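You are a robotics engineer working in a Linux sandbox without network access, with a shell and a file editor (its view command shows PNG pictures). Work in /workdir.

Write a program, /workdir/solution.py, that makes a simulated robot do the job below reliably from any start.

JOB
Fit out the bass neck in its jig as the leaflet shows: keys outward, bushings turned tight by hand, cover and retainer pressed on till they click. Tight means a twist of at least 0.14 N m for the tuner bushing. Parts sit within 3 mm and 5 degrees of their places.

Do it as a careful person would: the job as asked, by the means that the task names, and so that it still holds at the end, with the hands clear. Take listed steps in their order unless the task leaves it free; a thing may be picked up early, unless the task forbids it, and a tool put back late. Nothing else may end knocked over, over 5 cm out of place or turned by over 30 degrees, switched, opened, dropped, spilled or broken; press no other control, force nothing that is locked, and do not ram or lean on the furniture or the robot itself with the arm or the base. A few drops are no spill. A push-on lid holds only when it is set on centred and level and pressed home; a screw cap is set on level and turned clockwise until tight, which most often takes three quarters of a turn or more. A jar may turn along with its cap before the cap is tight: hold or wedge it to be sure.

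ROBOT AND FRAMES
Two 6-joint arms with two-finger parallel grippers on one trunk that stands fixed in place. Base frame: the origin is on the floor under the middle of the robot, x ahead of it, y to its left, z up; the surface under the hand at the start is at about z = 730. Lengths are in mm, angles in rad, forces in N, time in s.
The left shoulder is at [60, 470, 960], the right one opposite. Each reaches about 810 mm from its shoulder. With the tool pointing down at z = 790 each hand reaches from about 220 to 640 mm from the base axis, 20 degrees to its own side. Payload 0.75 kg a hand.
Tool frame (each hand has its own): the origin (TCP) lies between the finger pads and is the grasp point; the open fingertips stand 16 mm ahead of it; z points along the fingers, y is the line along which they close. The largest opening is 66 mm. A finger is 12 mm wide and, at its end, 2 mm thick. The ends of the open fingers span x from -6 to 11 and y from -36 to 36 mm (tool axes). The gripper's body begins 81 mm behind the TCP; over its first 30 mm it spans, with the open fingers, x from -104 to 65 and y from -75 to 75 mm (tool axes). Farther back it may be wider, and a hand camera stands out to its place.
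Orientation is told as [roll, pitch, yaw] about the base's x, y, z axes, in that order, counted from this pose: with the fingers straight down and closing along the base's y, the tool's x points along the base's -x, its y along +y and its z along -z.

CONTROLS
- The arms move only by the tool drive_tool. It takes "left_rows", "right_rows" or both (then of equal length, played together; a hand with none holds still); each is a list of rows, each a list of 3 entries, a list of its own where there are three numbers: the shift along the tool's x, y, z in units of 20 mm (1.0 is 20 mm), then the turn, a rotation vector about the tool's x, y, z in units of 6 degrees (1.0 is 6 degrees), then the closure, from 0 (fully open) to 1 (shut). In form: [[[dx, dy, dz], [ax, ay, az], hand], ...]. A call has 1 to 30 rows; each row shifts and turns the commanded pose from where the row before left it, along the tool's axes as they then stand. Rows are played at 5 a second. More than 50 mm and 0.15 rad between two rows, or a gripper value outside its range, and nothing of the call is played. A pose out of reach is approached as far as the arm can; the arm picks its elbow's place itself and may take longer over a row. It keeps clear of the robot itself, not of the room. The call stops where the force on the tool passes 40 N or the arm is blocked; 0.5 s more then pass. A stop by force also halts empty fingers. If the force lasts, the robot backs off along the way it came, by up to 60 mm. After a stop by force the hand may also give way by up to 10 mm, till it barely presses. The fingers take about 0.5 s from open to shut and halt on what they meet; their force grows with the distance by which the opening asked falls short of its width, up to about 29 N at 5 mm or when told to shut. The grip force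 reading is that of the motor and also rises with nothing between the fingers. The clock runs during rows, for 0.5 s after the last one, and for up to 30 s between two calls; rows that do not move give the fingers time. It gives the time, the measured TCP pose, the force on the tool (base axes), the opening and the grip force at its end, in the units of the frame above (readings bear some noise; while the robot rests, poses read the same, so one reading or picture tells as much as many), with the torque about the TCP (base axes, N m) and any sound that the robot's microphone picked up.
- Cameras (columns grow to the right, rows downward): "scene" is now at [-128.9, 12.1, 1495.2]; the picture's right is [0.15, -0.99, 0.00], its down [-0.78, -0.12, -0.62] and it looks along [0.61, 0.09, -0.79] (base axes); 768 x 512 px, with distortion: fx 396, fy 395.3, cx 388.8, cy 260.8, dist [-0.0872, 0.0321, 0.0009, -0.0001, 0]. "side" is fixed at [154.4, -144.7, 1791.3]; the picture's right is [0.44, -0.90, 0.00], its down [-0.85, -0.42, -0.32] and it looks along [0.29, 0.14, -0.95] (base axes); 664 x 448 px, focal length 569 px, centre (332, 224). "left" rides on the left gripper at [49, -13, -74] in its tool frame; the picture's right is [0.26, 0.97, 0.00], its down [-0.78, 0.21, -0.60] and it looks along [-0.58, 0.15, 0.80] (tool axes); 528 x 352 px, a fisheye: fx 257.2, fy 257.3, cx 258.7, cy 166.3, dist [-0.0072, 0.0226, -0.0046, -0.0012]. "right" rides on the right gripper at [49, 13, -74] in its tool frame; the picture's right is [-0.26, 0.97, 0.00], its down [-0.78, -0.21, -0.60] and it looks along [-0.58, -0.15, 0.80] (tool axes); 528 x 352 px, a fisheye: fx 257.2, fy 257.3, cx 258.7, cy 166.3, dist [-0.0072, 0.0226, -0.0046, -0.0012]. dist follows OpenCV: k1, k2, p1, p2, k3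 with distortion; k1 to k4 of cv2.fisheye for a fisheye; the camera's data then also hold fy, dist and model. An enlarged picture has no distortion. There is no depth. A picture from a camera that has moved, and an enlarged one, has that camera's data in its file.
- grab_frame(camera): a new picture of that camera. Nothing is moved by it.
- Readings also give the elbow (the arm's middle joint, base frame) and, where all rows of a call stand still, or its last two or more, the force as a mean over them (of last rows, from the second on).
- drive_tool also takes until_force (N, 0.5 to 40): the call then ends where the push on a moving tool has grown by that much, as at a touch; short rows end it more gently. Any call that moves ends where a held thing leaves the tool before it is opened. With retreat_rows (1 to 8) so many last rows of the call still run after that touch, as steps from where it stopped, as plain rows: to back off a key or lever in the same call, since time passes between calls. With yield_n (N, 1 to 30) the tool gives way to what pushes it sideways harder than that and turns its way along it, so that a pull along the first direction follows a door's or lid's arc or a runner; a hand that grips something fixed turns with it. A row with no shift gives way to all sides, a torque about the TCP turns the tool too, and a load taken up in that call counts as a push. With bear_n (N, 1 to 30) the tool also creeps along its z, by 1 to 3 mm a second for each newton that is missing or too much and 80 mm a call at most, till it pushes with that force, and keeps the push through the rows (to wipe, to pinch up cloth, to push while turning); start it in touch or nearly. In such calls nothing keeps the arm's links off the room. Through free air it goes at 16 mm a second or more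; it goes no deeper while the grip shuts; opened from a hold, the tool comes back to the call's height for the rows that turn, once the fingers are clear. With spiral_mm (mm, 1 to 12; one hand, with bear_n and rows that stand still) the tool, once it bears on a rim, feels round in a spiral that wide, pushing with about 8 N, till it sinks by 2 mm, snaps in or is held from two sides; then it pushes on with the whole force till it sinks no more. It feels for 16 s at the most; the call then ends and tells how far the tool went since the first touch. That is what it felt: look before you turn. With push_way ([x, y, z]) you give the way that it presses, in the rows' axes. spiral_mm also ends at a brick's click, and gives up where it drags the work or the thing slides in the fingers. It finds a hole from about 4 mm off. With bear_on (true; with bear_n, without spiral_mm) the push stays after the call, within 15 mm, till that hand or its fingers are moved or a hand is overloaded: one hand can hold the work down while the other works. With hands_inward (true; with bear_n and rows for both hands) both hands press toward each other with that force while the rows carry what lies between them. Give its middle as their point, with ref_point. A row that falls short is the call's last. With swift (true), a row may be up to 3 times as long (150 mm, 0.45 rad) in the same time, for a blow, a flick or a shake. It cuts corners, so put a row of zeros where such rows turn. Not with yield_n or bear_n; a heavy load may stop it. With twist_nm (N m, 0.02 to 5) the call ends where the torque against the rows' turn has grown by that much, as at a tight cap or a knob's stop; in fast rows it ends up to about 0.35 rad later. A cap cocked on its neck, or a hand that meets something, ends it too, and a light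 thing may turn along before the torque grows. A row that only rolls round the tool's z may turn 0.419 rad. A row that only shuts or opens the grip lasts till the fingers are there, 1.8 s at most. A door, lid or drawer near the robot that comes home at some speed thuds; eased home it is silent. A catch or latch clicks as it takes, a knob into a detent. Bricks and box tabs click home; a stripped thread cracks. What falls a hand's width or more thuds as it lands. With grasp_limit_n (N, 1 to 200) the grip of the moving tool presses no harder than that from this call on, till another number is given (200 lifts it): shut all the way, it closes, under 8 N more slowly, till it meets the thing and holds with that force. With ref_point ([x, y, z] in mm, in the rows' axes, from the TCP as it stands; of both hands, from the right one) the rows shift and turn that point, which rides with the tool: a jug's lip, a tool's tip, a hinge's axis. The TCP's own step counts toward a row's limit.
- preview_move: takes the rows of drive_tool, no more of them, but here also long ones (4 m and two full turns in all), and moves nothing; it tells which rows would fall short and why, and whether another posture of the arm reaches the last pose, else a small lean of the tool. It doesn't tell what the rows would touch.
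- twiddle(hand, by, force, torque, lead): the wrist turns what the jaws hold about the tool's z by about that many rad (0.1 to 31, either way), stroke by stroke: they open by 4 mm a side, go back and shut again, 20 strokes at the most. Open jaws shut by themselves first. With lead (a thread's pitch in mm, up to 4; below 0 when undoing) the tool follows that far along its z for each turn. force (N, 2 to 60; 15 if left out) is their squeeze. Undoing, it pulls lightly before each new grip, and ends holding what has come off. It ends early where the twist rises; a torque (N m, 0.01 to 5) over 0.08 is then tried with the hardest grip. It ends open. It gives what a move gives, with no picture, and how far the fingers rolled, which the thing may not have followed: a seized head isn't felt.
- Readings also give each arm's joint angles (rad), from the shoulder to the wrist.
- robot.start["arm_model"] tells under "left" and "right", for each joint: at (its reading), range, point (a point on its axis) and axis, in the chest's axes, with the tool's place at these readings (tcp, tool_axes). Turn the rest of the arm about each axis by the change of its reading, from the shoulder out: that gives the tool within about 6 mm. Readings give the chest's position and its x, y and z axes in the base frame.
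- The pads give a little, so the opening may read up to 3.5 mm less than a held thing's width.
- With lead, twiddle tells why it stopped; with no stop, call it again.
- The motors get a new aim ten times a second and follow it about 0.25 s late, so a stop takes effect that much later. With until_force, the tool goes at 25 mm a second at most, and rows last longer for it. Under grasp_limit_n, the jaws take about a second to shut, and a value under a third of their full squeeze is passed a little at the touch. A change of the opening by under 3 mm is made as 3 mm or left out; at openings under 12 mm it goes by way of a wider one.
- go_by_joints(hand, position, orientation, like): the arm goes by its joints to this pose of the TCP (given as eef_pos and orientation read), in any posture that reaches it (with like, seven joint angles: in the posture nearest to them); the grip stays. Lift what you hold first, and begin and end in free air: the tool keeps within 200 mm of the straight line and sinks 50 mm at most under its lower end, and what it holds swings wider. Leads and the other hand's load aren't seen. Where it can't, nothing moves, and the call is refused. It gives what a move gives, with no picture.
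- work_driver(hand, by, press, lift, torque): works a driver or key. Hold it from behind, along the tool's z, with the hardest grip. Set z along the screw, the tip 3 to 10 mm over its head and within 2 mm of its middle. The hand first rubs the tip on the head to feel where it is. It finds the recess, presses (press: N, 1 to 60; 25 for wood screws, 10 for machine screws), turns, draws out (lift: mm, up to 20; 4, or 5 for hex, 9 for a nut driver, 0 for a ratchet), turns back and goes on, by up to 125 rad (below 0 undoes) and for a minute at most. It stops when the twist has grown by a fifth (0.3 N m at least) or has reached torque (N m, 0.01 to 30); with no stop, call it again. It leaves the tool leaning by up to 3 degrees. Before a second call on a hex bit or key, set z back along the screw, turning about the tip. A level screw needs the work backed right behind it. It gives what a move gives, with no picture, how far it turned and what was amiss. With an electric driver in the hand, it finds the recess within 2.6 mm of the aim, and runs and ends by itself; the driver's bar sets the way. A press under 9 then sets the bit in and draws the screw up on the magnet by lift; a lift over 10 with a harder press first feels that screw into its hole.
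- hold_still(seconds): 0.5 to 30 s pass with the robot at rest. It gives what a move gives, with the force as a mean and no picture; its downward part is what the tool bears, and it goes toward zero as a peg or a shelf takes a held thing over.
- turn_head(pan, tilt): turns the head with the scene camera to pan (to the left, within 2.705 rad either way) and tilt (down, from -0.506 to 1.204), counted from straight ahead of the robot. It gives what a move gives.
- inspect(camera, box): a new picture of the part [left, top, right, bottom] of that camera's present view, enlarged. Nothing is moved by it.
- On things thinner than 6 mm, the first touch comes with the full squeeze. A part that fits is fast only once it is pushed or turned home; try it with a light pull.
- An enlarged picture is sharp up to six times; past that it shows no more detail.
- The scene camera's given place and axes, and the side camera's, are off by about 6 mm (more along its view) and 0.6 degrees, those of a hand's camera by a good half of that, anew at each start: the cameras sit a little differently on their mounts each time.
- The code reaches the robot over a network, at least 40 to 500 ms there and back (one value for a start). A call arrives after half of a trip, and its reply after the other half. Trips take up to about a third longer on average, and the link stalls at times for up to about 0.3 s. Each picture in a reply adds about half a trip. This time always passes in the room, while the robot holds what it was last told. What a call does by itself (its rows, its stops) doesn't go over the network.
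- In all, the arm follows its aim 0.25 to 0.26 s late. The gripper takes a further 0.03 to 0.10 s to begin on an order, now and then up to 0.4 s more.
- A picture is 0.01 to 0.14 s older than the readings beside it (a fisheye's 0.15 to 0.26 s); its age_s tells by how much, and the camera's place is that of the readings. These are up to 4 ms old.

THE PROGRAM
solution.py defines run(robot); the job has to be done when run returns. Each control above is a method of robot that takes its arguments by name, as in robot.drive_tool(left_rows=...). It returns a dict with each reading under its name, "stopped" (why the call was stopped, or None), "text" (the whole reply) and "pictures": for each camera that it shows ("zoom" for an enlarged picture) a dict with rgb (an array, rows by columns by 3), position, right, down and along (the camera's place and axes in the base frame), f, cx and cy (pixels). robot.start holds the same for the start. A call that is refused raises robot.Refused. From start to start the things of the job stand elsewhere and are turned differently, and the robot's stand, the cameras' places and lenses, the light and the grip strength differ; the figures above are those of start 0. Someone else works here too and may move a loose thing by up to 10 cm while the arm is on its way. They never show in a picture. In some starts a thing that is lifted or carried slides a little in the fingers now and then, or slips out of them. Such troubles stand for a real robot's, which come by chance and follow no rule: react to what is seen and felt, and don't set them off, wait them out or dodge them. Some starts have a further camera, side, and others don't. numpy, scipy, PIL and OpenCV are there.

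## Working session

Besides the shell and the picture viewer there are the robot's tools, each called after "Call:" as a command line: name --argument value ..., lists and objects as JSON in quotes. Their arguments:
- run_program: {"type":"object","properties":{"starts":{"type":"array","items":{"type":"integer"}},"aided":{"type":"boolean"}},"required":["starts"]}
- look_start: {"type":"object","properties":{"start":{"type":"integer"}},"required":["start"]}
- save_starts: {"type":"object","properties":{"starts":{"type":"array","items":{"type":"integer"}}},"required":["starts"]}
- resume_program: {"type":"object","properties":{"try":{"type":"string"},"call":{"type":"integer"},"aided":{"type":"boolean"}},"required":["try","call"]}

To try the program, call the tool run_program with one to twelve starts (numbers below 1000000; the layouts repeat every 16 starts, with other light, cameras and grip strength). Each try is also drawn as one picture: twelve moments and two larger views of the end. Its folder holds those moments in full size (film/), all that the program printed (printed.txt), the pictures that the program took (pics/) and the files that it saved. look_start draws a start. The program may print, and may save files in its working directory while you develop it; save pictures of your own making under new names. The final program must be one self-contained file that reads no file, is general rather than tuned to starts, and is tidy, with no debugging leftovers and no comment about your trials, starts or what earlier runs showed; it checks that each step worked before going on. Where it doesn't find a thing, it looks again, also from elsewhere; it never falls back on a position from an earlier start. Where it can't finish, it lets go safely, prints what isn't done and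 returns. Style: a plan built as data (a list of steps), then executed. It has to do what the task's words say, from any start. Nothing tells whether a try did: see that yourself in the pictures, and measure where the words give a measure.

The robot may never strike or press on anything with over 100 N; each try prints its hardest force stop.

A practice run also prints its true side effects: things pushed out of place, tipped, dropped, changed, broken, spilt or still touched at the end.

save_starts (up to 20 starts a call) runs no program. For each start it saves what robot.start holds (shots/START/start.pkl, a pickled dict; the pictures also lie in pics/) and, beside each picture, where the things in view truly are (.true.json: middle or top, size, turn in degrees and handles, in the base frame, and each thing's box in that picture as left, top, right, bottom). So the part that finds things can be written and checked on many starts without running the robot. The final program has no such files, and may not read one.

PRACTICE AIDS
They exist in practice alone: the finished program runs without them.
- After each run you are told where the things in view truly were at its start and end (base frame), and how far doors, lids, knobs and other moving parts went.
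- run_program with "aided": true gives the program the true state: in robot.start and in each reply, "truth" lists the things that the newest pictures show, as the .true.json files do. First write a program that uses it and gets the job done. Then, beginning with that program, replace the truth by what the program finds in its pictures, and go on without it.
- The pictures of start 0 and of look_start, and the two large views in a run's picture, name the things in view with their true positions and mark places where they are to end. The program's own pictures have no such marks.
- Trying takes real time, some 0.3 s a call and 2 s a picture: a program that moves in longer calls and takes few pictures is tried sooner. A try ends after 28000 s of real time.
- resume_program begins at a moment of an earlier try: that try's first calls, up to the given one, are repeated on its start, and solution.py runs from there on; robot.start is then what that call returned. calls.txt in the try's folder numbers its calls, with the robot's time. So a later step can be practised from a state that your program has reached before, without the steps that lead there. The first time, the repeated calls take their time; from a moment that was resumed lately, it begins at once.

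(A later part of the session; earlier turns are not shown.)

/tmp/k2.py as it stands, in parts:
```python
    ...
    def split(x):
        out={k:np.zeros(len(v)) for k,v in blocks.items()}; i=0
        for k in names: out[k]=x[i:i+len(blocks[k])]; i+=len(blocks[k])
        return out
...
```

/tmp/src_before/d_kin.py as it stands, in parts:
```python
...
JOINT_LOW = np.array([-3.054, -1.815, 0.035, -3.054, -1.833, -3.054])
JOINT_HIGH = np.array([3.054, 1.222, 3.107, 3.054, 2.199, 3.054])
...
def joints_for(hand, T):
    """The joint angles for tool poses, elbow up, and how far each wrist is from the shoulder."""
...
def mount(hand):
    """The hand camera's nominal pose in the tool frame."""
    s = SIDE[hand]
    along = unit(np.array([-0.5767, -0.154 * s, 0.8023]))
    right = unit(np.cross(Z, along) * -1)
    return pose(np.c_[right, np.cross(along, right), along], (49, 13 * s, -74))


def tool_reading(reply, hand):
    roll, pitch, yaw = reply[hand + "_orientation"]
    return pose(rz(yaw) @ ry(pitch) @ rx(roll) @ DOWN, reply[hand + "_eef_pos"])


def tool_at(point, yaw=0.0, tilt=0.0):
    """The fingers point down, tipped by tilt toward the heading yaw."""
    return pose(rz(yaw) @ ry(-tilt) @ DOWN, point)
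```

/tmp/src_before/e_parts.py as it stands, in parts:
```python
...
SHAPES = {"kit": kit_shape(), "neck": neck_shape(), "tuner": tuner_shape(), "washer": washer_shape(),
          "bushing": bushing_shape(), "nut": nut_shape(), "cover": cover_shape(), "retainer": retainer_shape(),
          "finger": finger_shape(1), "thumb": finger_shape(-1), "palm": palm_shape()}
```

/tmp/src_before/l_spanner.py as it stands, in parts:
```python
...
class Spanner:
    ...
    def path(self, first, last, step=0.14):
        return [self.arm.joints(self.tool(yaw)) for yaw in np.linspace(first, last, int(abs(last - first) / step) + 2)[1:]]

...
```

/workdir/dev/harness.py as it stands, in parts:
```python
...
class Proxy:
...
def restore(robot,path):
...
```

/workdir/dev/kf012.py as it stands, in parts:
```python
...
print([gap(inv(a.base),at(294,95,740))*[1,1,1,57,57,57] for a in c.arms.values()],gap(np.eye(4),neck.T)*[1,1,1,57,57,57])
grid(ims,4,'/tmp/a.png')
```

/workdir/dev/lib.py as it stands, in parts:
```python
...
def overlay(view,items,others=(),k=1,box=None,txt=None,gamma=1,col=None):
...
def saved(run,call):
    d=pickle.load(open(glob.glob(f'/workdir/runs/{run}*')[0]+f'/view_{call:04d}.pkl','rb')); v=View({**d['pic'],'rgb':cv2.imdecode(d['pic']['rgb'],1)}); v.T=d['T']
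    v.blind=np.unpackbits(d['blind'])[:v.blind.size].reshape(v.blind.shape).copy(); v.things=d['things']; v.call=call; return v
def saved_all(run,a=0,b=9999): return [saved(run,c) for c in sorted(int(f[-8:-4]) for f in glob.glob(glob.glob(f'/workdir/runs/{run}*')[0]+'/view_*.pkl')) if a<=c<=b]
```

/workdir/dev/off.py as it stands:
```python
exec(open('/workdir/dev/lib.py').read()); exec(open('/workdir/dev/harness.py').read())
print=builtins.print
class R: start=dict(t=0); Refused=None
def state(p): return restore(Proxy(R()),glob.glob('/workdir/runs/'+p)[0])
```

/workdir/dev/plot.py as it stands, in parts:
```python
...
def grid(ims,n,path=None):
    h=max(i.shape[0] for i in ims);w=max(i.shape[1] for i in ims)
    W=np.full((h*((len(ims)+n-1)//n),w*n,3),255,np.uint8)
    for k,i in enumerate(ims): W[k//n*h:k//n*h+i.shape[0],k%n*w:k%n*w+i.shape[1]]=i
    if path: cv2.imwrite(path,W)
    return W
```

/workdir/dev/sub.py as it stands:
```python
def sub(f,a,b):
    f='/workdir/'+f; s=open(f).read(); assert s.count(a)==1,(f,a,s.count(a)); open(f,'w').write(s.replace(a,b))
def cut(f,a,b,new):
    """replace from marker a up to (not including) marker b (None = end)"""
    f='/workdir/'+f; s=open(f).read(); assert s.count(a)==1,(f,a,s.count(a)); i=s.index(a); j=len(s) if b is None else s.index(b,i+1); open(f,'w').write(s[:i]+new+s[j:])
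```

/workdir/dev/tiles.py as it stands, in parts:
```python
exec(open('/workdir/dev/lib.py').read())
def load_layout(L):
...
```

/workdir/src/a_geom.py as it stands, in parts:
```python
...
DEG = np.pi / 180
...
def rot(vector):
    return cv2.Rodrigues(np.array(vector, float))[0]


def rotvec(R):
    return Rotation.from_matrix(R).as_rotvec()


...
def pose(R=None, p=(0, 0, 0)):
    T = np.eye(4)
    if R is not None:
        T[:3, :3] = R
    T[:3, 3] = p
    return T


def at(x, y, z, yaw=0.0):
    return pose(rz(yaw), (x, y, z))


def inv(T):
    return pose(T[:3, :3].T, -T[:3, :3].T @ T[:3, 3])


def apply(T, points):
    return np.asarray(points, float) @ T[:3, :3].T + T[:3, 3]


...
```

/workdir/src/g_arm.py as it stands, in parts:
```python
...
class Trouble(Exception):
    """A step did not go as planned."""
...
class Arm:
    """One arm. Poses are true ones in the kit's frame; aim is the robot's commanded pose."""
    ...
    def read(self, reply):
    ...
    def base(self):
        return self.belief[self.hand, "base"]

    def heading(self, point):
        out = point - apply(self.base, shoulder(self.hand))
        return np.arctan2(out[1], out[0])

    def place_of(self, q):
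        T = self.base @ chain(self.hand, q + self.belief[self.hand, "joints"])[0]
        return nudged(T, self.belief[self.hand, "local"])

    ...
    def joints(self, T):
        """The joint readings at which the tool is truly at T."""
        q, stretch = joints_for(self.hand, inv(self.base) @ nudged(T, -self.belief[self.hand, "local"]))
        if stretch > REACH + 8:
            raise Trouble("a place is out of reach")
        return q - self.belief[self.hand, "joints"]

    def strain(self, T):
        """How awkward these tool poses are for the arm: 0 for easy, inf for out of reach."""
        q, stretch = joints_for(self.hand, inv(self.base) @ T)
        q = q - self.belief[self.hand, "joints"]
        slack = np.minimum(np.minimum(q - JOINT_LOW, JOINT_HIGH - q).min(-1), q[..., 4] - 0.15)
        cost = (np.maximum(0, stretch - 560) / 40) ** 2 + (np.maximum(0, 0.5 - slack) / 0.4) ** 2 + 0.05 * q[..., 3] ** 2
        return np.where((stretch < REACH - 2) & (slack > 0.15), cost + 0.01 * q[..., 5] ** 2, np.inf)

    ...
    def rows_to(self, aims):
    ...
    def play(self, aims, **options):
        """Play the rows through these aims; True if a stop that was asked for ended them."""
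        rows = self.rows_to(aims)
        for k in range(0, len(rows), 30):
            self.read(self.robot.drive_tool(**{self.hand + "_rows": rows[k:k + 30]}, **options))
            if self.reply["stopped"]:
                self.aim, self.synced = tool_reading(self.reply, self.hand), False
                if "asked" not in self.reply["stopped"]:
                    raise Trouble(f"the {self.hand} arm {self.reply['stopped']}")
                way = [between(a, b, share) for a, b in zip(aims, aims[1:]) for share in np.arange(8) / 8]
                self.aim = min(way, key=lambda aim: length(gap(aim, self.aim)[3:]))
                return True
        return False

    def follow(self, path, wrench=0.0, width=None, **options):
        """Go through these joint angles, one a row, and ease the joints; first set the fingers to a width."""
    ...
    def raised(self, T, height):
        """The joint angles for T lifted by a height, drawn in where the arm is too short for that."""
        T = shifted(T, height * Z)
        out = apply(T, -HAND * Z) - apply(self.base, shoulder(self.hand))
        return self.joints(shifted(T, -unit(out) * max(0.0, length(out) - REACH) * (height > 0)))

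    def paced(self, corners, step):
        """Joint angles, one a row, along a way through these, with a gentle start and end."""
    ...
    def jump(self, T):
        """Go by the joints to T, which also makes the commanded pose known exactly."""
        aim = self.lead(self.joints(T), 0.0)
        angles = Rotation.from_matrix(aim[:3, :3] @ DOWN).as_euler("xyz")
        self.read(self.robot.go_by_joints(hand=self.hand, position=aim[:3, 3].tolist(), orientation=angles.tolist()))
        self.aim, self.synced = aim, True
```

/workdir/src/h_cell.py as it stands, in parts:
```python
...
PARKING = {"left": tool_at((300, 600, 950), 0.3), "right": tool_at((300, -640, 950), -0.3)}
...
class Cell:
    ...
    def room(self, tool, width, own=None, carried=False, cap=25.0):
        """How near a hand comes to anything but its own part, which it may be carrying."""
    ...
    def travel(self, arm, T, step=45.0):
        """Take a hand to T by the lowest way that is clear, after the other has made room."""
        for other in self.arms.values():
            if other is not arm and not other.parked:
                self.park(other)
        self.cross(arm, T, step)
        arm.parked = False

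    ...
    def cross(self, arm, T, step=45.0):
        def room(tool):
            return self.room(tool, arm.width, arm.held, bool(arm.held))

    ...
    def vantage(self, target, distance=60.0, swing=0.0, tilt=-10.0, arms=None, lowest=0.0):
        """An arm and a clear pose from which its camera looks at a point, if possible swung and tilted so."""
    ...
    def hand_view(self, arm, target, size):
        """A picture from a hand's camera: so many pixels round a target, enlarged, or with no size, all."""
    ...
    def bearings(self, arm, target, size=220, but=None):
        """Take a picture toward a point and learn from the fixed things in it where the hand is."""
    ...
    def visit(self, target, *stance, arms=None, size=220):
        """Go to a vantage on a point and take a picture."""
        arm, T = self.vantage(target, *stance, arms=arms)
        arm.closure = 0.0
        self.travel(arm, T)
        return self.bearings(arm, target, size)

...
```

```bash
cd /workdir; cat > /tmp/t.py <<'EOF'
exec(open('/workdir/dev/off.py').read())
cell,_=state('040_start5/state_surveyed.pkl')
a=cell.arms['right']; a.parked=False; p=np.array((-31,-489,5.))
for c in (702,705,710,713,716):
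    v=saved('041',c); turn=pose(v.T[:3,:3]); 
    pic=pickle.load(open(f'/workdir/runs/041_start5/view_{c:04d}.pkl','rb'))['pic']
    print(c,v.eye,v.T[:3,2])
def fake(path,*x,**k):
    for q in path: print(q,a.place_of(q)[:3,3],a.place_of(q)[:3,2],round(cell.room(a.place_of(q),66)))
    a.q=path[-1]
a.follow=fake; a.synced=True
arm,T=cell.vantage(p,60,90,40); a.q=a.joints(T); print((T@mount('right'))[:3,3])
arm,T=cell.vantage(p,60,-90,30); cell.cross(a,T); print((T@mount('right'))[:3,3])
EOF
cd /tmp; python /tmp/t.py; tail -22 /workdir/runs/041_start5/calls.txt | tr '\n' ';'
```

```text
702 [-102.38 -485.04  158.67] [ 0.45 -0.1  -0.89]
705 [-108.17 -362.46   90.12] [ 0.4  -0.78 -0.48]
710 [-185.14 -510.02  202.06] [ 0.36 -0.08 -0.93]
713 [-155.65 -600.58  166.17] [ 0.23  0.41 -0.88]
716 [-133.73 -671.91  123.56] [ 0.15  0.78 -0.6 ]
[ -25.33 -642.49   61.42]
[-0.49  0.4   2.25  0.49  0.95 -2.66] [ -21.67 -559.06   46.04] [-0.07  0.57 -0.82] 25
[-0.48  0.32  2.25  0.46  1.01 -2.57] [ -23.15 -557.46   69.62] [-0.08  0.56 -0.82] 25
[-0.44  0.31  2.26  0.42  1.   -2.39] [ -26.18 -551.33   68.06] [-0.12  0.54 -0.83] 25
[-0.4   0.31  2.26  0.39  0.99 -2.21] [ -29.14 -545.63   66.6 ] [-0.16  0.51 -0.85] 25
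[-0.36  0.3   2.27  0.35  0.99 -2.04] [ -31.99 -540.33   65.27] [-0.19  0.48 -0.86] 25
[-0.32  0.3   2.27  0.32  0.98 -1.86] [ -34.74 -535.33   64.03] [-0.22  0.44 -0.87] 25
[-0.28  0.29  2.27  0.28  0.97 -1.67] [ -37.34 -530.65   62.91] [-0.25  0.4  -0.88] 25
[-0.24  0.29  2.28  0.24  0.96 -1.49] [ -39.72 -526.27   61.92] [-0.27  0.37 -0.89] 25
[-0.2   0.28  2.28  0.21  0.95 -1.31] [ -41.89 -522.13   61.04] [-0.29  0.32 -0.9 ] 25
[-0.15  0.28  2.28  0.17  0.95 -1.13] [ -43.83 -518.18   60.29] [-0.31  0.28 -0.91] 25
[-0.11  0.27  2.29  0.14  0.94 -0.94] [ -45.49 -514.4    59.67] [-0.32  0.24 -0.92] 25
[-0.07  0.27  2.29  0.1   0.93 -0.76] [ -46.87 -510.76   59.17] [-0.33  0.19 -0.92] 25
[-0.03  0.26  2.3   0.06  0.92 -0.57] [ -47.97 -507.16   58.81] [-0.34  0.15 -0.93] 25
[ 0.01  0.26  2.3   0.03  0.91 -0.38] [ -48.77 -503.59   58.58] [-0.34  0.11 -0.93] 25
[ 0.05  0.25  2.3  -0.01  0.91 -0.2 ] [ -49.28 -500.02   58.48] [-0.34  0.06 -0.94] 25
[ 0.1   0.25  2.31 -0.05  0.9  -0.01] [ -49.51 -496.36   58.52] [-0.33  0.02 -0.94] 25
[ 0.14  0.24  2.31 -0.09  0.89  0.18] [ -49.45 -492.58   58.69] [-0.32 -0.03 -0.95] 25
[ 0.18  0.24  2.31 -0.12  0.88  0.37] [ -49.14 -488.65   59.  ] [-0.3  -0.07 -0.95] 25
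[ 0.22  0.23  2.32 -0.16  0.87  0.55] [ -48.6  -484.51   59.44] [-0.28 -0.11 -0.95] 25
[ 0.26  0.23  2.32 -0.2   0.87  0.74] [ -47.84 -480.11   60.01] [-0.26 -0.14 -0.95] 25
[ 0.31  0.22  2.33 -0.24  0.86  0.93] [ -46.91 -475.43   60.71] [-0.24 -0.18 -0.96] 25
[ 0.35  0.22  2.33 -0.27  0.85  1.12] [ -45.84 -470.43   61.54] [-0.21 -0.21 -0.96] 25
[ 0.39  0.21  2.33 -0.31  0.84  1.31] [ -44.67 -465.07   62.49] [-0.18 -0.24 -0.95] 25
[ 0.44  0.21  2.34 -0.35  0.83  1.5 ] [ -43.45 -459.33   63.57] [-0.14 -0.27 -0.95] 25
[ 0.48  0.2   2.34 -0.39  0.82  1.69] [ -42.22 -453.2    64.77] [-0.1  -0.29 -0.95] 25
[ 0.52  0.2   2.35 -0.42  0.82  1.89] [ -41.03 -446.64   66.08] [-0.07 -0.31 -0.95] 25
[ 0.56  0.19  2.35 -0.46  0.81  2.08] [ -39.93 -439.66   67.5 ] [-0.03 -0.32 -0.95] 25
[ 0.61  0.19  2.35 -0.5   0.8   2.27] [ -38.98 -432.24   69.03] [ 0.02 -0.33 -0.94] 25
[ 0.63  0.21  2.36 -0.53  0.77  2.4 ] [ -38.24 -427.57   62.73] [ 0.04 -0.34 -0.94] 25
[ 0.63  0.26  2.36 -0.56  0.72  2.43] [ -38.51 -427.59   46.33] [ 0.04 -0.34 -0.94] 19
[ -34.27 -355.18   99.11]
697 1644.1 s inspect;698 1644.5 s inspect;699 1644.8 s inspect;700 1645.1 s inspect;701 1648.2 s drive_tool;702 1648.4 s inspect;703 1649.2 s inspect;704 1653.1 s drive_tool;705 1653.3 s inspect;706 1653.9 s inspect;707 1658.7 s drive_tool;708 1659.6 s drive_tool;709 1660.6 s drive_tool;710 1660.8 s inspect;711 1661.5 s inspect;712 1667.3 s drive_tool;713 1667.5 s inspect;714 1668.1 s inspect;715 1673.8 s drive_tool;716 1674.1 s inspect;717 1674.8 s inspect;718 1682.1 s drive_tool;
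```

```bash
cd /workdir; cat > dev/e18.py <<'EOF'
def run(robot):
    cell,_=restore(Proxy(robot),'/workdir/runs/040_start5/state_surveyed.pkl')
    a=cell.arms['right']; p=np.array((-31,-489,5.)); rb=cell.robot
    for st in ((60,0,-10),(60,-60,45)): cell.visit(p,*st,size=300)
    play=Arm.play
    def one(s,aims,**o):
        rows=s.rows_to(aims)[:30]
        print('==',rb.preview_move(right_rows=rows)['text'][:700])
        r=rb.drive_tool(right_rows=rows); print('==',r['text'][:1500],{k:v for k,v in r.items() if k not in('text','pictures')}); s.read(r); print('==',s.q); raise Trouble
    Arm.play=one
    try: cell.visit(p,60,0,45)
    except Trouble: pass
    Arm.play=play
    a.aim=tool_reading(a.reply,'right'); a.follow(a.paced([a.q,a.raised(a.tool,150)],30)); a.jump(a.base@PARKING['right'])
    # map of reachable near poses
    for z in (760,830):
      for tilt in (-20,0,20,40):
        line=''
        for r in range(120,340,20):
            T=tool_at((60+r,-470,z),0,tilt*DEG); step=inv(a.aim)@T
            rows=[[(step[:3,3]/20).tolist(),(rotvec(step[:3,:3])/6/DEG).tolist(),0]]
            t=rb.preview_move(right_rows=rows)['text']; q=joints_for('right',T)[0]
            line+=f' {r}:{q[1]:.2f},{q[2]:.2f}'+('x' if 'short' in t and 'none' not in t.lower() else '')
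            print(z,tilt,r,q,t[:300])
        print('==',z,tilt,line)
EOF
dev/mk dev/e18.py
```

```text
(no output)
```

Call:
resume_program --try "040_start5" --call 700

```text
start 5: the program ran to its end; ended at 1682 s after 96 calls; force stops 0; side effects: none; picture: runs/042_start5/film.png
truly, at the start (base frame, mm): bass neck middle [344.0, 45.0, 753.0], turned -90.0 degrees; bass tuner middle [626.0, 381.0, 766.0], turned 45.0 degrees; tuner washer middle [416.0, 275.0, 749.0], turned -90.0 degrees; bass tuner middle [590.0, 278.0, 766.0], turned -90.0 degrees; tuner washer middle [416.0, 219.0, 749.0], turned -90.0 degrees; bass tuner middle [590.0, 216.0, 766.0], turned -90.0 degrees; tuner washer middle [416.0, 163.0, 749.0], turned -90.0 degrees; bass tuner middle [590.0, 154.0, 766.0], turned -90.0 degrees; tuner washer middle [416.0, 107.0, 749.0], turned -90.0 degrees; bass tuner middle [590.0, 92.0, 766.0], turned -90.0 degrees; tuner washer middle [416.0, 51.0, 749.0], turned -90.0 degrees; bone nut middle [358.0, -315.0, 744.0], turned 92.0 degrees; tuner bushing middle [405.0, -327.0, 748.0], turned -4.0 degrees; tuner bushing middle [453.0, -403.0, 748.0], turned -90.0 degrees; tuner bushing middle [504.0, -376.0, 748.0], turned 120.0 degrees; tuner bushing middle [541.0, -403.0, 748.0], turned -90.0 degrees
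truly, at the end (base frame, mm): bass neck middle [490.0, 46.0, 780.0], turned -90.0 degrees; bass tuner middle [447.0, -186.0, 778.0], turned 91.0 degrees; bass tuner middle [447.0, -237.0, 778.0], turned 89.0 degrees; tuner washer middle [469.0, -193.0, 783.0], turned 133.0 degrees; bass tuner middle [536.0, -161.0, 778.0], turned -90.0 degrees; tuner washer middle [515.0, -258.0, 783.0], turned 149.0 degrees; bass tuner middle [536.0, -213.0, 778.0], turned -91.0 degrees; tuner washer middle [514.0, -155.0, 783.0], turned -166.0 degrees; bass tuner middle [536.0, -266.0, 778.0], turned -93.0 degrees; tuner washer middle [514.0, -206.0, 783.0], turned -88.0 degrees; bone nut middle [358.0, -315.0, 744.0], turned 92.0 degrees; tuner bushing middle [515.0, -258.0, 782.0], turned -25.0 degrees; tuner bushing middle [468.0, -244.0, 782.0], turned -157.0 degrees; tuner bushing middle [504.0, -376.0, 748.0], turned 120.0 degrees; tuner bushing middle [541.0, -403.0, 748.0], turned -90.0 degrees; tuner bushing middle [569.0, -357.0, 748.0], turned -67.0 degrees
head pan, tilt: [0.002, 0.949] {'stopped': None, 't': 1657.5, 'left_eef_pos': [310.1, 598.6, 950.8], 'left_orientation': [-0.049, -0.056, 0.343], 'left_ft_force': [-0.2, 0.4, 0.6], 'left_moment': [-0.01, -0.01, -0.01], 'left_gripper_width': 29.2, 'left_finger_force': 0.0, 'left_joint angles': [-0.517, -0.211, 0.0, 2.18, 0.065, 1.131, -0.201], 'left_elbow': [56.1, 468.2, 1266.0], 'right_eef_pos': [190.5, -478.7, 851.5], 'right_orientation': [0.073, 0.232, -0.04], 'right_ft_force': [6.1, -0.4, -3.8], 'right_moment': [-0.08, -0.18, -0.03], 'right_gripper_width': 66.0, 'right_finger_force': 0.1, 'right_joint angles': [-0.141, -0.284, 0.0, 2.676, 0.059, 0.991, -0.133], 'right_elbow': [33.0, -465.9, 1265.0], 'right hand out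 of reach, approached as far as the arm can': "row 13 (row 13: the arm would meet the robot's body; short by 4.0 mm and 0.105 rad)", "right joints allow a turn about the tool's z of": [0.175, -0.175], 'chest position': [-0.0, -0.1, 960.0], 'chest axes': [[1.0, 0.0, 0.0], [0.0, 1.0, 0.0], [0.0, 0.0, 1.0]], 'head pan, tilt': [0.002, 0.949]}
== [-0.14 -0.29  2.68  0.06  0.99 -0.13]
== 760 -20  120:0.22,2.70x 140:0.24,2.63 160:0.27,2.56 180:0.30,2.49 200:0.33,2.42 220:0.36,2.34 240:0.39,2.27 260:0.43,2.19 280:0.47,2.11 300:0.50,2.03 320:0.54,1.95
== 760 0  120:0.05,2.94x 140:0.08,2.87x 160:0.11,2.80x 180:0.14,2.73 200:0.17,2.66 220:0.20,2.59 240:0.23,2.52 260:0.27,2.45 280:0.30,2.38 300:0.34,2.30 320:0.38,2.22
== 760 20  120:0.24,3.16x 140:0.17,3.10x 160:0.15,3.03x 180:0.15,2.96x 200:0.16,2.90x 220:0.18,2.83x 240:0.20,2.76x 260:0.22,2.69x 280:0.25,2.62 300:0.27,2.55 320:0.30,2.48
== 760 40  120:1.40,3.18x 140:1.33,3.18x 160:0.98,3.15x 180:0.74,3.11x 200:0.59,3.05x 220:0.50,3.00x 240:0.45,2.94x 260:0.42,2.87x 280:0.41,2.81x 300:0.40,2.74x 320:0.40,2.67x
== 830 -20  120:-0.13,2.68x 140:-0.08,2.61 160:-0.02,2.54 180:0.03,2.47 200:0.08,2.40 220:0.13,2.32 240:0.18,2.25 260:0.23,2.17 280:0.28,2.09 300:0.32,2.01 320:0.37,1.93
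== 830 0  120:-0.45,2.88x 140:-0.36,2.82x 160:-0.28,2.75 180:-0.21,2.69 200:-0.15,2.62 220:-0.09,2.56 240:-0.03,2.49 260:0.02,2.42 280:0.07,2.34 300:0.13,2.27 320:0.18,2.20
== 830 20  120:-0.83,3.08x 140:-0.66,3.03x 160:-0.52,2.98x 180:-0.42,2.92x 200:-0.33,2.86 220:-0.25,2.80 240:-0.19,2.73 260:-0.12,2.66 280:-0.07,2.60 300:-0.01,2.53 320:0.04,2.46
== 830 40  120:-1.14,3.26x 140:-1.03,3.25x 160:-0.61,3.21x 180:-0.42,3.15x 200:-0.30,3.09x 220:-0.22,3.02x 240:-0.16,2.96x 260:-0.10,2.89x 280:-0.05,2.83x 300:-0.01,2.76x 320:0.04,2.69x
```

```bash
cd /workdir; grep -E "^(760|830) " runs/042_start5/log.txt | grep -i short | cut -c1-230 | awk 'NR%3==0' | head -20;  grep -E "^(760|830) " runs/042_start5/log.txt | grep -vi short | head -2 | cut -c1-300; grep "^==" runs/042_start5/log.txt | head -2 | cut -c1-600
```

```text
760 0 140 [0.   0.08 2.87 0.   0.19 0.  ] right hand would fall short: row 1 (row 1: the arm would meet the robot's body; short by 75.0 mm and 0.052 rad; no clear posture reaches the last pose from here; it does with the tool turn
760 20 140 [ 0.    0.17  3.1   3.14  0.48 -3.14] right hand would fall short: row 1 (row 1: the arm would meet the robot's body; short by 105.0 mm and 0.157 rad; no clear posture reaches the last pose from here)
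760 20 200 [0.   0.16 2.9  3.14 0.27 3.14] right hand would fall short: row 1 (row 1: the arm can't take that pose from this posture; short by 40.0 mm and 0.07 rad; no clear posture reaches the last pose from here; it does with th
760 20 260 [0.   0.22 2.69 3.14 0.12 3.14] right hand would fall short: row 1 (row 1: the arm can't take that pose from this posture; short by 25.0 mm and 0.035 rad; another posture of the arm reaches the last pose)
760 40 160 [ 0.    0.98  3.15  3.14  1.69 -3.14] right hand would fall short: row 1 (row 1: the arm would meet the robot's body; short by 111.0 mm and 0.297 rad; no clear posture reaches the last pose from here)
760 40 220 [ 0.    0.5   3.    3.14  1.06 -3.14] right hand would fall short: row 1 (row 1: the arm can't take that pose from this posture; short by 87.0 mm and 0.244 rad; no clear posture reaches the last pose from here; it does 
760 40 280 [ 0.    0.41  2.81  3.14  0.77 -3.14] right hand would fall short: row 1 (row 1: the arm can't take that pose from this posture; short by 87.0 mm and 0.244 rad; another posture of the arm reaches the last pose)
830 -20 120 [ 0.   -0.13  2.68  0.    0.95  0.  ] right hand would fall short: row 1 (row 1: the arm would meet the robot's body; short by 26.0 mm and 0.052 rad; no clear posture reaches the last pose from here)
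830 20 120 [ 0.   -0.83  3.08  0.    0.54  0.  ] right hand would fall short: row 1 (row 1: the arm would meet the robot's body; short by 67.0 mm and 0.105 rad; no clear posture reaches the last pose from here)
830 20 180 [ 0.   -0.42  2.92  0.    0.29  0.  ] right hand would fall short: row 1 (row 1: the arm would meet the robot's body; short by 16.0 mm and 0.035 rad; no clear posture reaches the last pose from here; it does with the to
830 40 160 [ 0.   -0.61  3.21  3.14  0.16  3.14] right hand would fall short: row 1 (row 1: the arm would meet the robot's body; short by 70.0 mm and 0.209 rad; no clear posture reaches the last pose from here)
830 40 220 [ 0.   -0.22  3.02  3.14  0.36  3.14] right hand would fall short: row 1 (row 1: the arm can't take that pose from this posture; short by 38.0 mm and 0.122 rad; another posture of the arm reaches the last pose)
830 40 280 [ 0.   -0.05  2.83  3.14  0.33  3.14] right hand would fall short: row 1 (row 1: the arm can't take that pose from this posture; short by 40.0 mm and 0.14 rad; another posture of the arm reaches the last pose)
760 -20 140 [0.   0.24 2.63 0.   0.62 0.  ] every row is in reach
760 -20 160 [0.   0.27 2.56 0.   0.66 0.  ] every row is in reach
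== right hand would fall short: row 13, 14, 15, 23, 25, 26, 27, 28, 29, 30 (row 13: the arm would meet the robot's body; short by 5.0 mm and 0.122 rad; no clear posture reaches the last pose from here; it does with the tool turned by [-0.14, 0.227, 0.035] rad about the base axes)
== t: 1657.5
```

```bash
cd /workdir; cat > /tmp/ed.py <<'EOF'
exec(open('/workdir/dev/sub.py').read())
cut('src/g_arm.py','            if self.reply["stopped"]:','                way = ','''            why = self.reply["stopped"] or next((key for key in self.reply if "out of reach" in key), None)
            if why:
                self.aim, self.synced = tool_reading(self.reply, self.hand), False
                if "asked" not in why:
                    raise Trouble(why)
''')
EOF
python /tmp/ed.py
cat > dev/e18.py <<'EOF'
def run(robot):
    cell,_=restore(Proxy(robot),'/workdir/runs/040_start5/state_surveyed.pkl')
    a=cell.arms['right']; rb=cell.robot; rng=np.random.default_rng(0); data=[]
    while len(data)<700:
        h=rng.uniform(-.6,1.3); r=rng.uniform(100,330); z=rng.uniform(745,900)
        T=tool_at((60+r*np.cos(h),-470+r*np.sin(h),z),h+rng.uniform(-2.6,2.6),0)
        d=rng.uniform(0,2*np.pi); T=pose(rot(rng.uniform(0,50*DEG)*np.array([np.cos(d),np.sin(d),0]))@T[:3,:3],T[:3,3])
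        q=joints_for('right',T)[0]
        if abs(q[3])>1.9 or q[4]<.2 or (q<JOINT_LOW+.1).any() or (q>JOINT_HIGH-.1).any(): continue
        P=apply(T,SHAPES['palm'].corners); m=np.hypot(P[:,0]-60,P[:,1]+470).min()
        if m>150 and rng.random()>.1: continue
        step=inv(a.aim)@T
        t=rb.preview_move(right_rows=[[(step[:3,3]/20).tolist(),(rotvec(step[:3,:3])/6/DEG).tolist(),0]])['text']; data.append((T,t))
    pickle.dump(data,open('data.pkl','wb'))
    for p in ((-31,-489,5),(14,-360,5),(75,-441,8)):
        p=np.array(p,float)
        for st in ((60,0,-20),(60,-90,40),(60,-120,45),(60,90,40),(60,130,45)):
            T=tool_at(p,a.heading(p)+st[1]*DEG,st[2]*DEG)@at(35,0,-st[0]-15)
            if not np.isfinite(a.strain(T)) or cell.room(T,66)<6: print('skip',p,st); continue
            try: cell.travel(a,T)
            except Trouble as e: print('!!',e); continue
            cell.bearings(a,p,300); v=cell.hand_view(a,p,100)
            pickle.dump(dict(T=v.T,blind=np.packbits(v.blind),pic=cell.robot.picture,things=[]),open(f'view_{cell.robot.calls:04d}.pkl','wb'))
            for t in rb.truth or []:
                if t['name'].split()[-1] in('cover','retainer','nut'): print(t)
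EOF
dev/mk dev/e18.py
```

```text
(no output)
```

Call:
resume_program --try "040_start5" --call 700 --aided true

```text
start 5: the program ran to its end; ended at 1880 s after 741 calls; force stops 0; side effects: none; picture: runs/043_start5/film.png
truly, at the start (base frame, mm): bass neck middle [344.0, 45.0, 753.0], turned -90.0 degrees; bass tuner middle [626.0, 381.0, 766.0], turned 45.0 degrees; tuner washer middle [416.0, 275.0, 749.0], turned -90.0 degrees; bass tuner middle [590.0, 278.0, 766.0], turned -90.0 degrees; tuner washer middle [416.0, 219.0, 749.0], turned -90.0 degrees; bass tuner middle [590.0, 216.0, 766.0], turned -90.0 degrees; tuner washer middle [416.0, 163.0, 749.0], turned -90.0 degrees; bass tuner middle [590.0, 154.0, 766.0], turned -90.0 degrees; tuner washer middle [416.0, 107.0, 749.0], turned -90.0 degrees; bass tuner middle [590.0, 92.0, 766.0], turned -90.0 degrees; tuner washer middle [416.0, 51.0, 749.0], turned -90.0 degrees; bone nut middle [358.0, -315.0, 744.0], turned 92.0 degrees; tuner bushing middle [405.0, -327.0, 748.0], turned -4.0 degrees; tuner bushing middle [453.0, -403.0, 748.0], turned -90.0 degrees; tuner bushing middle [504.0, -376.0, 748.0], turned 120.0 degrees; tuner bushing middle [541.0, -403.0, 748.0], turned -90.0 degrees
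truly, at the end (base frame, mm): bass neck middle [490.0, 46.0, 780.0], turned -90.0 degrees; bass tuner middle [447.0, -186.0, 778.0], turned 91.0 degrees; bass tuner middle [447.0, -237.0, 778.0], turned 89.0 degrees; tuner washer middle [469.0, -193.0, 783.0], turned 133.0 degrees; bass tuner middle [536.0, -161.0, 778.0], turned -90.0 degrees; bass tuner middle [536.0, -213.0, 778.0], turned -91.0 degrees; tuner washer middle [514.0, -155.0, 783.0], turned -166.0 degrees; bass tuner middle [536.0, -266.0, 778.0], turned -93.0 degrees; tuner washer middle [514.0, -206.0, 783.0], turned -88.0 degrees; bone nut middle [358.0, -315.0, 744.0], turned 92.0 degrees; tuner bushing middle [515.0, -258.0, 782.0], turned -25.0 degrees; tuner bushing middle [468.0, -244.0, 782.0], turned -157.0 degrees; tuner bushing middle [504.0, -376.0, 748.0], turned 120.0 degrees; tuner bushing middle [541.0, -403.0, 748.0], turned -90.0 degrees; tuner bushing middle [569.0, -357.0, 748.0], turned -67.0 degrees; truss rod cover middle [314.0, -445.0, 745.0], turned -35.0 degrees
```

```bash
cd /workdir; grep -v "look" runs/043_start5/log.txt | cut -c1-330 | awk '!s[substr($0,1,40)]++'; cat > /tmp/t.py <<'EOF'
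exec(open('/workdir/dev/lib.py').read())
D=pickle.load(open('/workdir/runs/043_start5/data.pkl','rb'))
import collections,re
lab=np.array([0 if 'every row' in t else 2 if 'no clear posture' in t else 1 for T,t in D]); print(collections.Counter(lab), collections.Counter(re.sub(r'[\d.]+','',t)[30:95] for T,t in D).most_common(6))
Ts=np.array([T for T,t in D]); q=joints_for('right',Ts)[0]
def rad(P): 
    W=np.einsum('nij,kj->nki',Ts[:,:3,:3],P)+Ts[:,None,:3,3]; return np.hypot(W[...,0]-60,W[...,1]+470),W
for name,P in (('palm',SHAPES['palm'].corners),('wrist',np.array([[0,0,-200.]])),('tip',np.array([[0,0,0.]])),('mid',np.array([[0,0,-100.]]))):
    m=rad(P)[0].min(1); print(name,'bad max',np.sort(m[lab==2])[-8:].round(),'body',np.sort(m[[("body" in t) for T,t in D]])[-8:].round(),'good min',np.percentile(m[lab==0],[0,5,20]).round())
m=rad(SHAPES['palm'].corners)[0].min(1)
for k in np.argsort(-m*(lab>0))[:25]: print(lab[k],round(m[k]),Ts[k,:3,3].round(),q[k],D[k][1][42:130])
V=[v for v in saved_all('043') if not v.things]
grid([overlay(v,[],k=400/v.size[0],gamma=.55,txt=str(v.call)) for v in V],4,'/tmp/a.png')
EOF
python /tmp/t.py
```

```text
{'name': 'bone nut', 'centre': [358.0, -315.0, 744.0], 'size': [5.0, 45.0, 9.0], 'yaw': 92.0, 'tilt': 0, 'foot_top_z': [740.0, 749.0]}
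skip [  75. -441.    8.] (60, -90, 40)
skip [  75. -441.    8.] (60, -120, 45)
Counter({np.int64(2): 346, np.int64(0): 319, np.int64(1): 35}) [("ow  (row : the arm would meet the robot's body; short by  mm and ", 350), ('', 319), ('ow  (row : joint  at its end ( is at the shoulder); short by  mm ', 31)]
palm bad max [146. 146. 147. 148. 149. 177. 192. 195.] body [146. 146. 147. 148. 149. 177. 192. 195.] good min [ 5. 46. 86.]
wrist bad max [289. 291. 293. 295. 296. 299. 306. 342.] body [284. 289. 291. 293. 296. 299. 306. 342.] good min [102. 144. 191.]
tip bad max [267. 273. 275. 276. 283. 286. 292. 295.] body [273. 275. 276. 283. 286. 291. 292. 295.] good min [134. 152. 175.]
mid bad max [256. 260. 261. 262. 267. 271. 285. 293.] body [248. 256. 260. 261. 262. 271. 285. 293.] good min [132. 162. 187.]
1 247 [ 300. -252.  889.] [ 0.8   0.34  1.78 -0.1   1.48 -2.13]  joint 6 at its end (1 is at the shoulder); short by 130.0 mm and 0.96 rad; another post
1 211 [ 204. -213.  869.] [ 1.06  0.25  1.97  0.    1.31 -2.2 ]  joint 6 at its end (1 is at the shoulder); short by 141.0 mm and 0.838 rad; another pos
1 206 [ 295. -336.  819.] [ 0.64  0.47  1.95 -0.17  1.37 -2.37]  joint 6 at its end (1 is at the shoulder); short by 102.0 mm and 0.855 rad; another pos
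2 195 [ 146. -190.  844.] [ 1.46  0.06  2.33 -0.41  0.76  0.66]  the arm would meet the robot's body; short by 63.0 mm and 0.175 rad; no clear posture r
2 192 [ 165. -248.  790.] [ 1.24  0.41  2.14 -0.15  1.11  0.88]  the arm would meet the robot's body; short by 119.0 mm and 0.209 rad; no clear posture 
2 177 [ 189. -263.  769.] [ 0.69  0.43  2.27  0.51  0.93 -2.48]  the arm would meet the robot's body; short by 46.0 mm and 0.314 rad; no clear posture r
2 149 [ 183. -295.  792.] [0.8  0.26 2.36 0.22 0.91 0.88]  the arm would meet the robot's body; short by 46.0 mm and 0.035 rad; no clear posture r
2 148 [ 185. -377.  751.] [ 0.74  0.55  2.31 -0.09  1.04 -1.58]  the arm would meet the robot's body; short by 54.0 mm and 0.401 rad; no clear posture r
2 147 [ 190. -215.  793.] [ 1.03  0.13  2.52  0.38  0.27 -0.85]  the arm would meet the robot's body; short by 97.0 mm and 0.367 rad; no clear posture r
2 146 [ 176. -275.  748.] [ 1.14  0.29  2.53 -0.33  0.4   1.73]  the arm would meet the robot's body; short by 118.0 mm and 0.017 rad; no clear posture 
2 146 [ 243. -254.  769.] [ 1.22  0.31  2.53 -1.32  0.52  2.47]  the arm would meet the robot's body; short by 72.0 mm and 0.105 rad; no clear posture r
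1 145 [ 283. -258.  798.] [ 0.9   0.14  2.61 -1.89  0.22 -2.94]  joint 6 at its end (1 is at the shoulder); short by 17.0 mm and 0.035 rad; another post
2 145 [ 187. -284.  847.] [ 0.56  0.12  2.38  0.54  1.1  -0.06]  the arm would meet the robot's body; short by 14.0 mm and 0.035 rad; no clear posture r
1 141 [ 346. -443.  764.] [-0.41  0.47  2.45  1.32  0.8   1.97]  joint 6 at its end (1 is at the shoulder); short by 116.0 mm and 1.169 rad; another pos
2 141 [ 150. -238.  802.] [ 0.6   0.39  2.43  0.97  1.03 -1.88]  the arm would meet the robot's body; short by 122.0 mm and 0.541 rad; no clear posture 
2 141 [ 201. -285.  827.] [ 1.53  0.17  2.56 -0.96  0.95  1.21]  the arm would meet the robot's body; short by 60.0 mm and 0.227 rad; no clear posture r
2 138 [ 147. -300.  761.] [0.79 0.5  2.29 0.34 1.03 1.64]  the arm would meet the robot's body; short by 153.0 mm and 0.384 rad; no clear posture 
2 137 [ 173. -288.  856.] [0.92 0.02 2.35 0.12 1.1  0.76]  the arm would meet the robot's body; short by 7.0 mm and 0.0 rad; no clear posture reac
2 137 [ 184. -248.  753.] [0.57 0.52 2.35 0.89 0.88 1.07]  the arm would meet the robot's body; short by 82.0 mm and 0.209 rad; no clear posture r
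2 137 [ 195. -265.  805.] [ 1.14  0.2   2.33 -0.24  0.86 -2.04]  joint 6 at its end (1 is at the shoulder); short by 130.0 mm and 0.82 rad; no clear pos
1 136 [ 216. -236.  782.] [ 0.79  0.2   2.48  0.69  0.43 -2.77]  joint 6 at its end (1 is at the shoulder); short by 59.0 mm and 0.401 rad; another post
2 135 [ 150. -218.  785.] [ 1.67  0.26  2.56 -1.24  0.65  1.62]  the arm would meet the robot's body; short by 224.0 mm and 0.698 rad; no clear posture 
1 135 [ 155. -228.  890.] [ 1.15 -0.12  2.32  0.07  0.98 -2.35]  joint 6 at its end (1 is at the shoulder); short by 101.0 mm and 0.576 rad; another pos
2 135 [ 163. -353.  749.] [ 0.93  0.58  2.29 -0.07  1.06 -0.69]  the arm would meet the robot's body; short by 116.0 mm and 0.593 rad; no clear posture 
1 135 [ 110. -294.  860.] [ 1.3   0.1   2.31 -0.01  1.29  0.82]  the arm would meet the robot's body; short by 134.0 mm and 0.279 rad; another posture o
```

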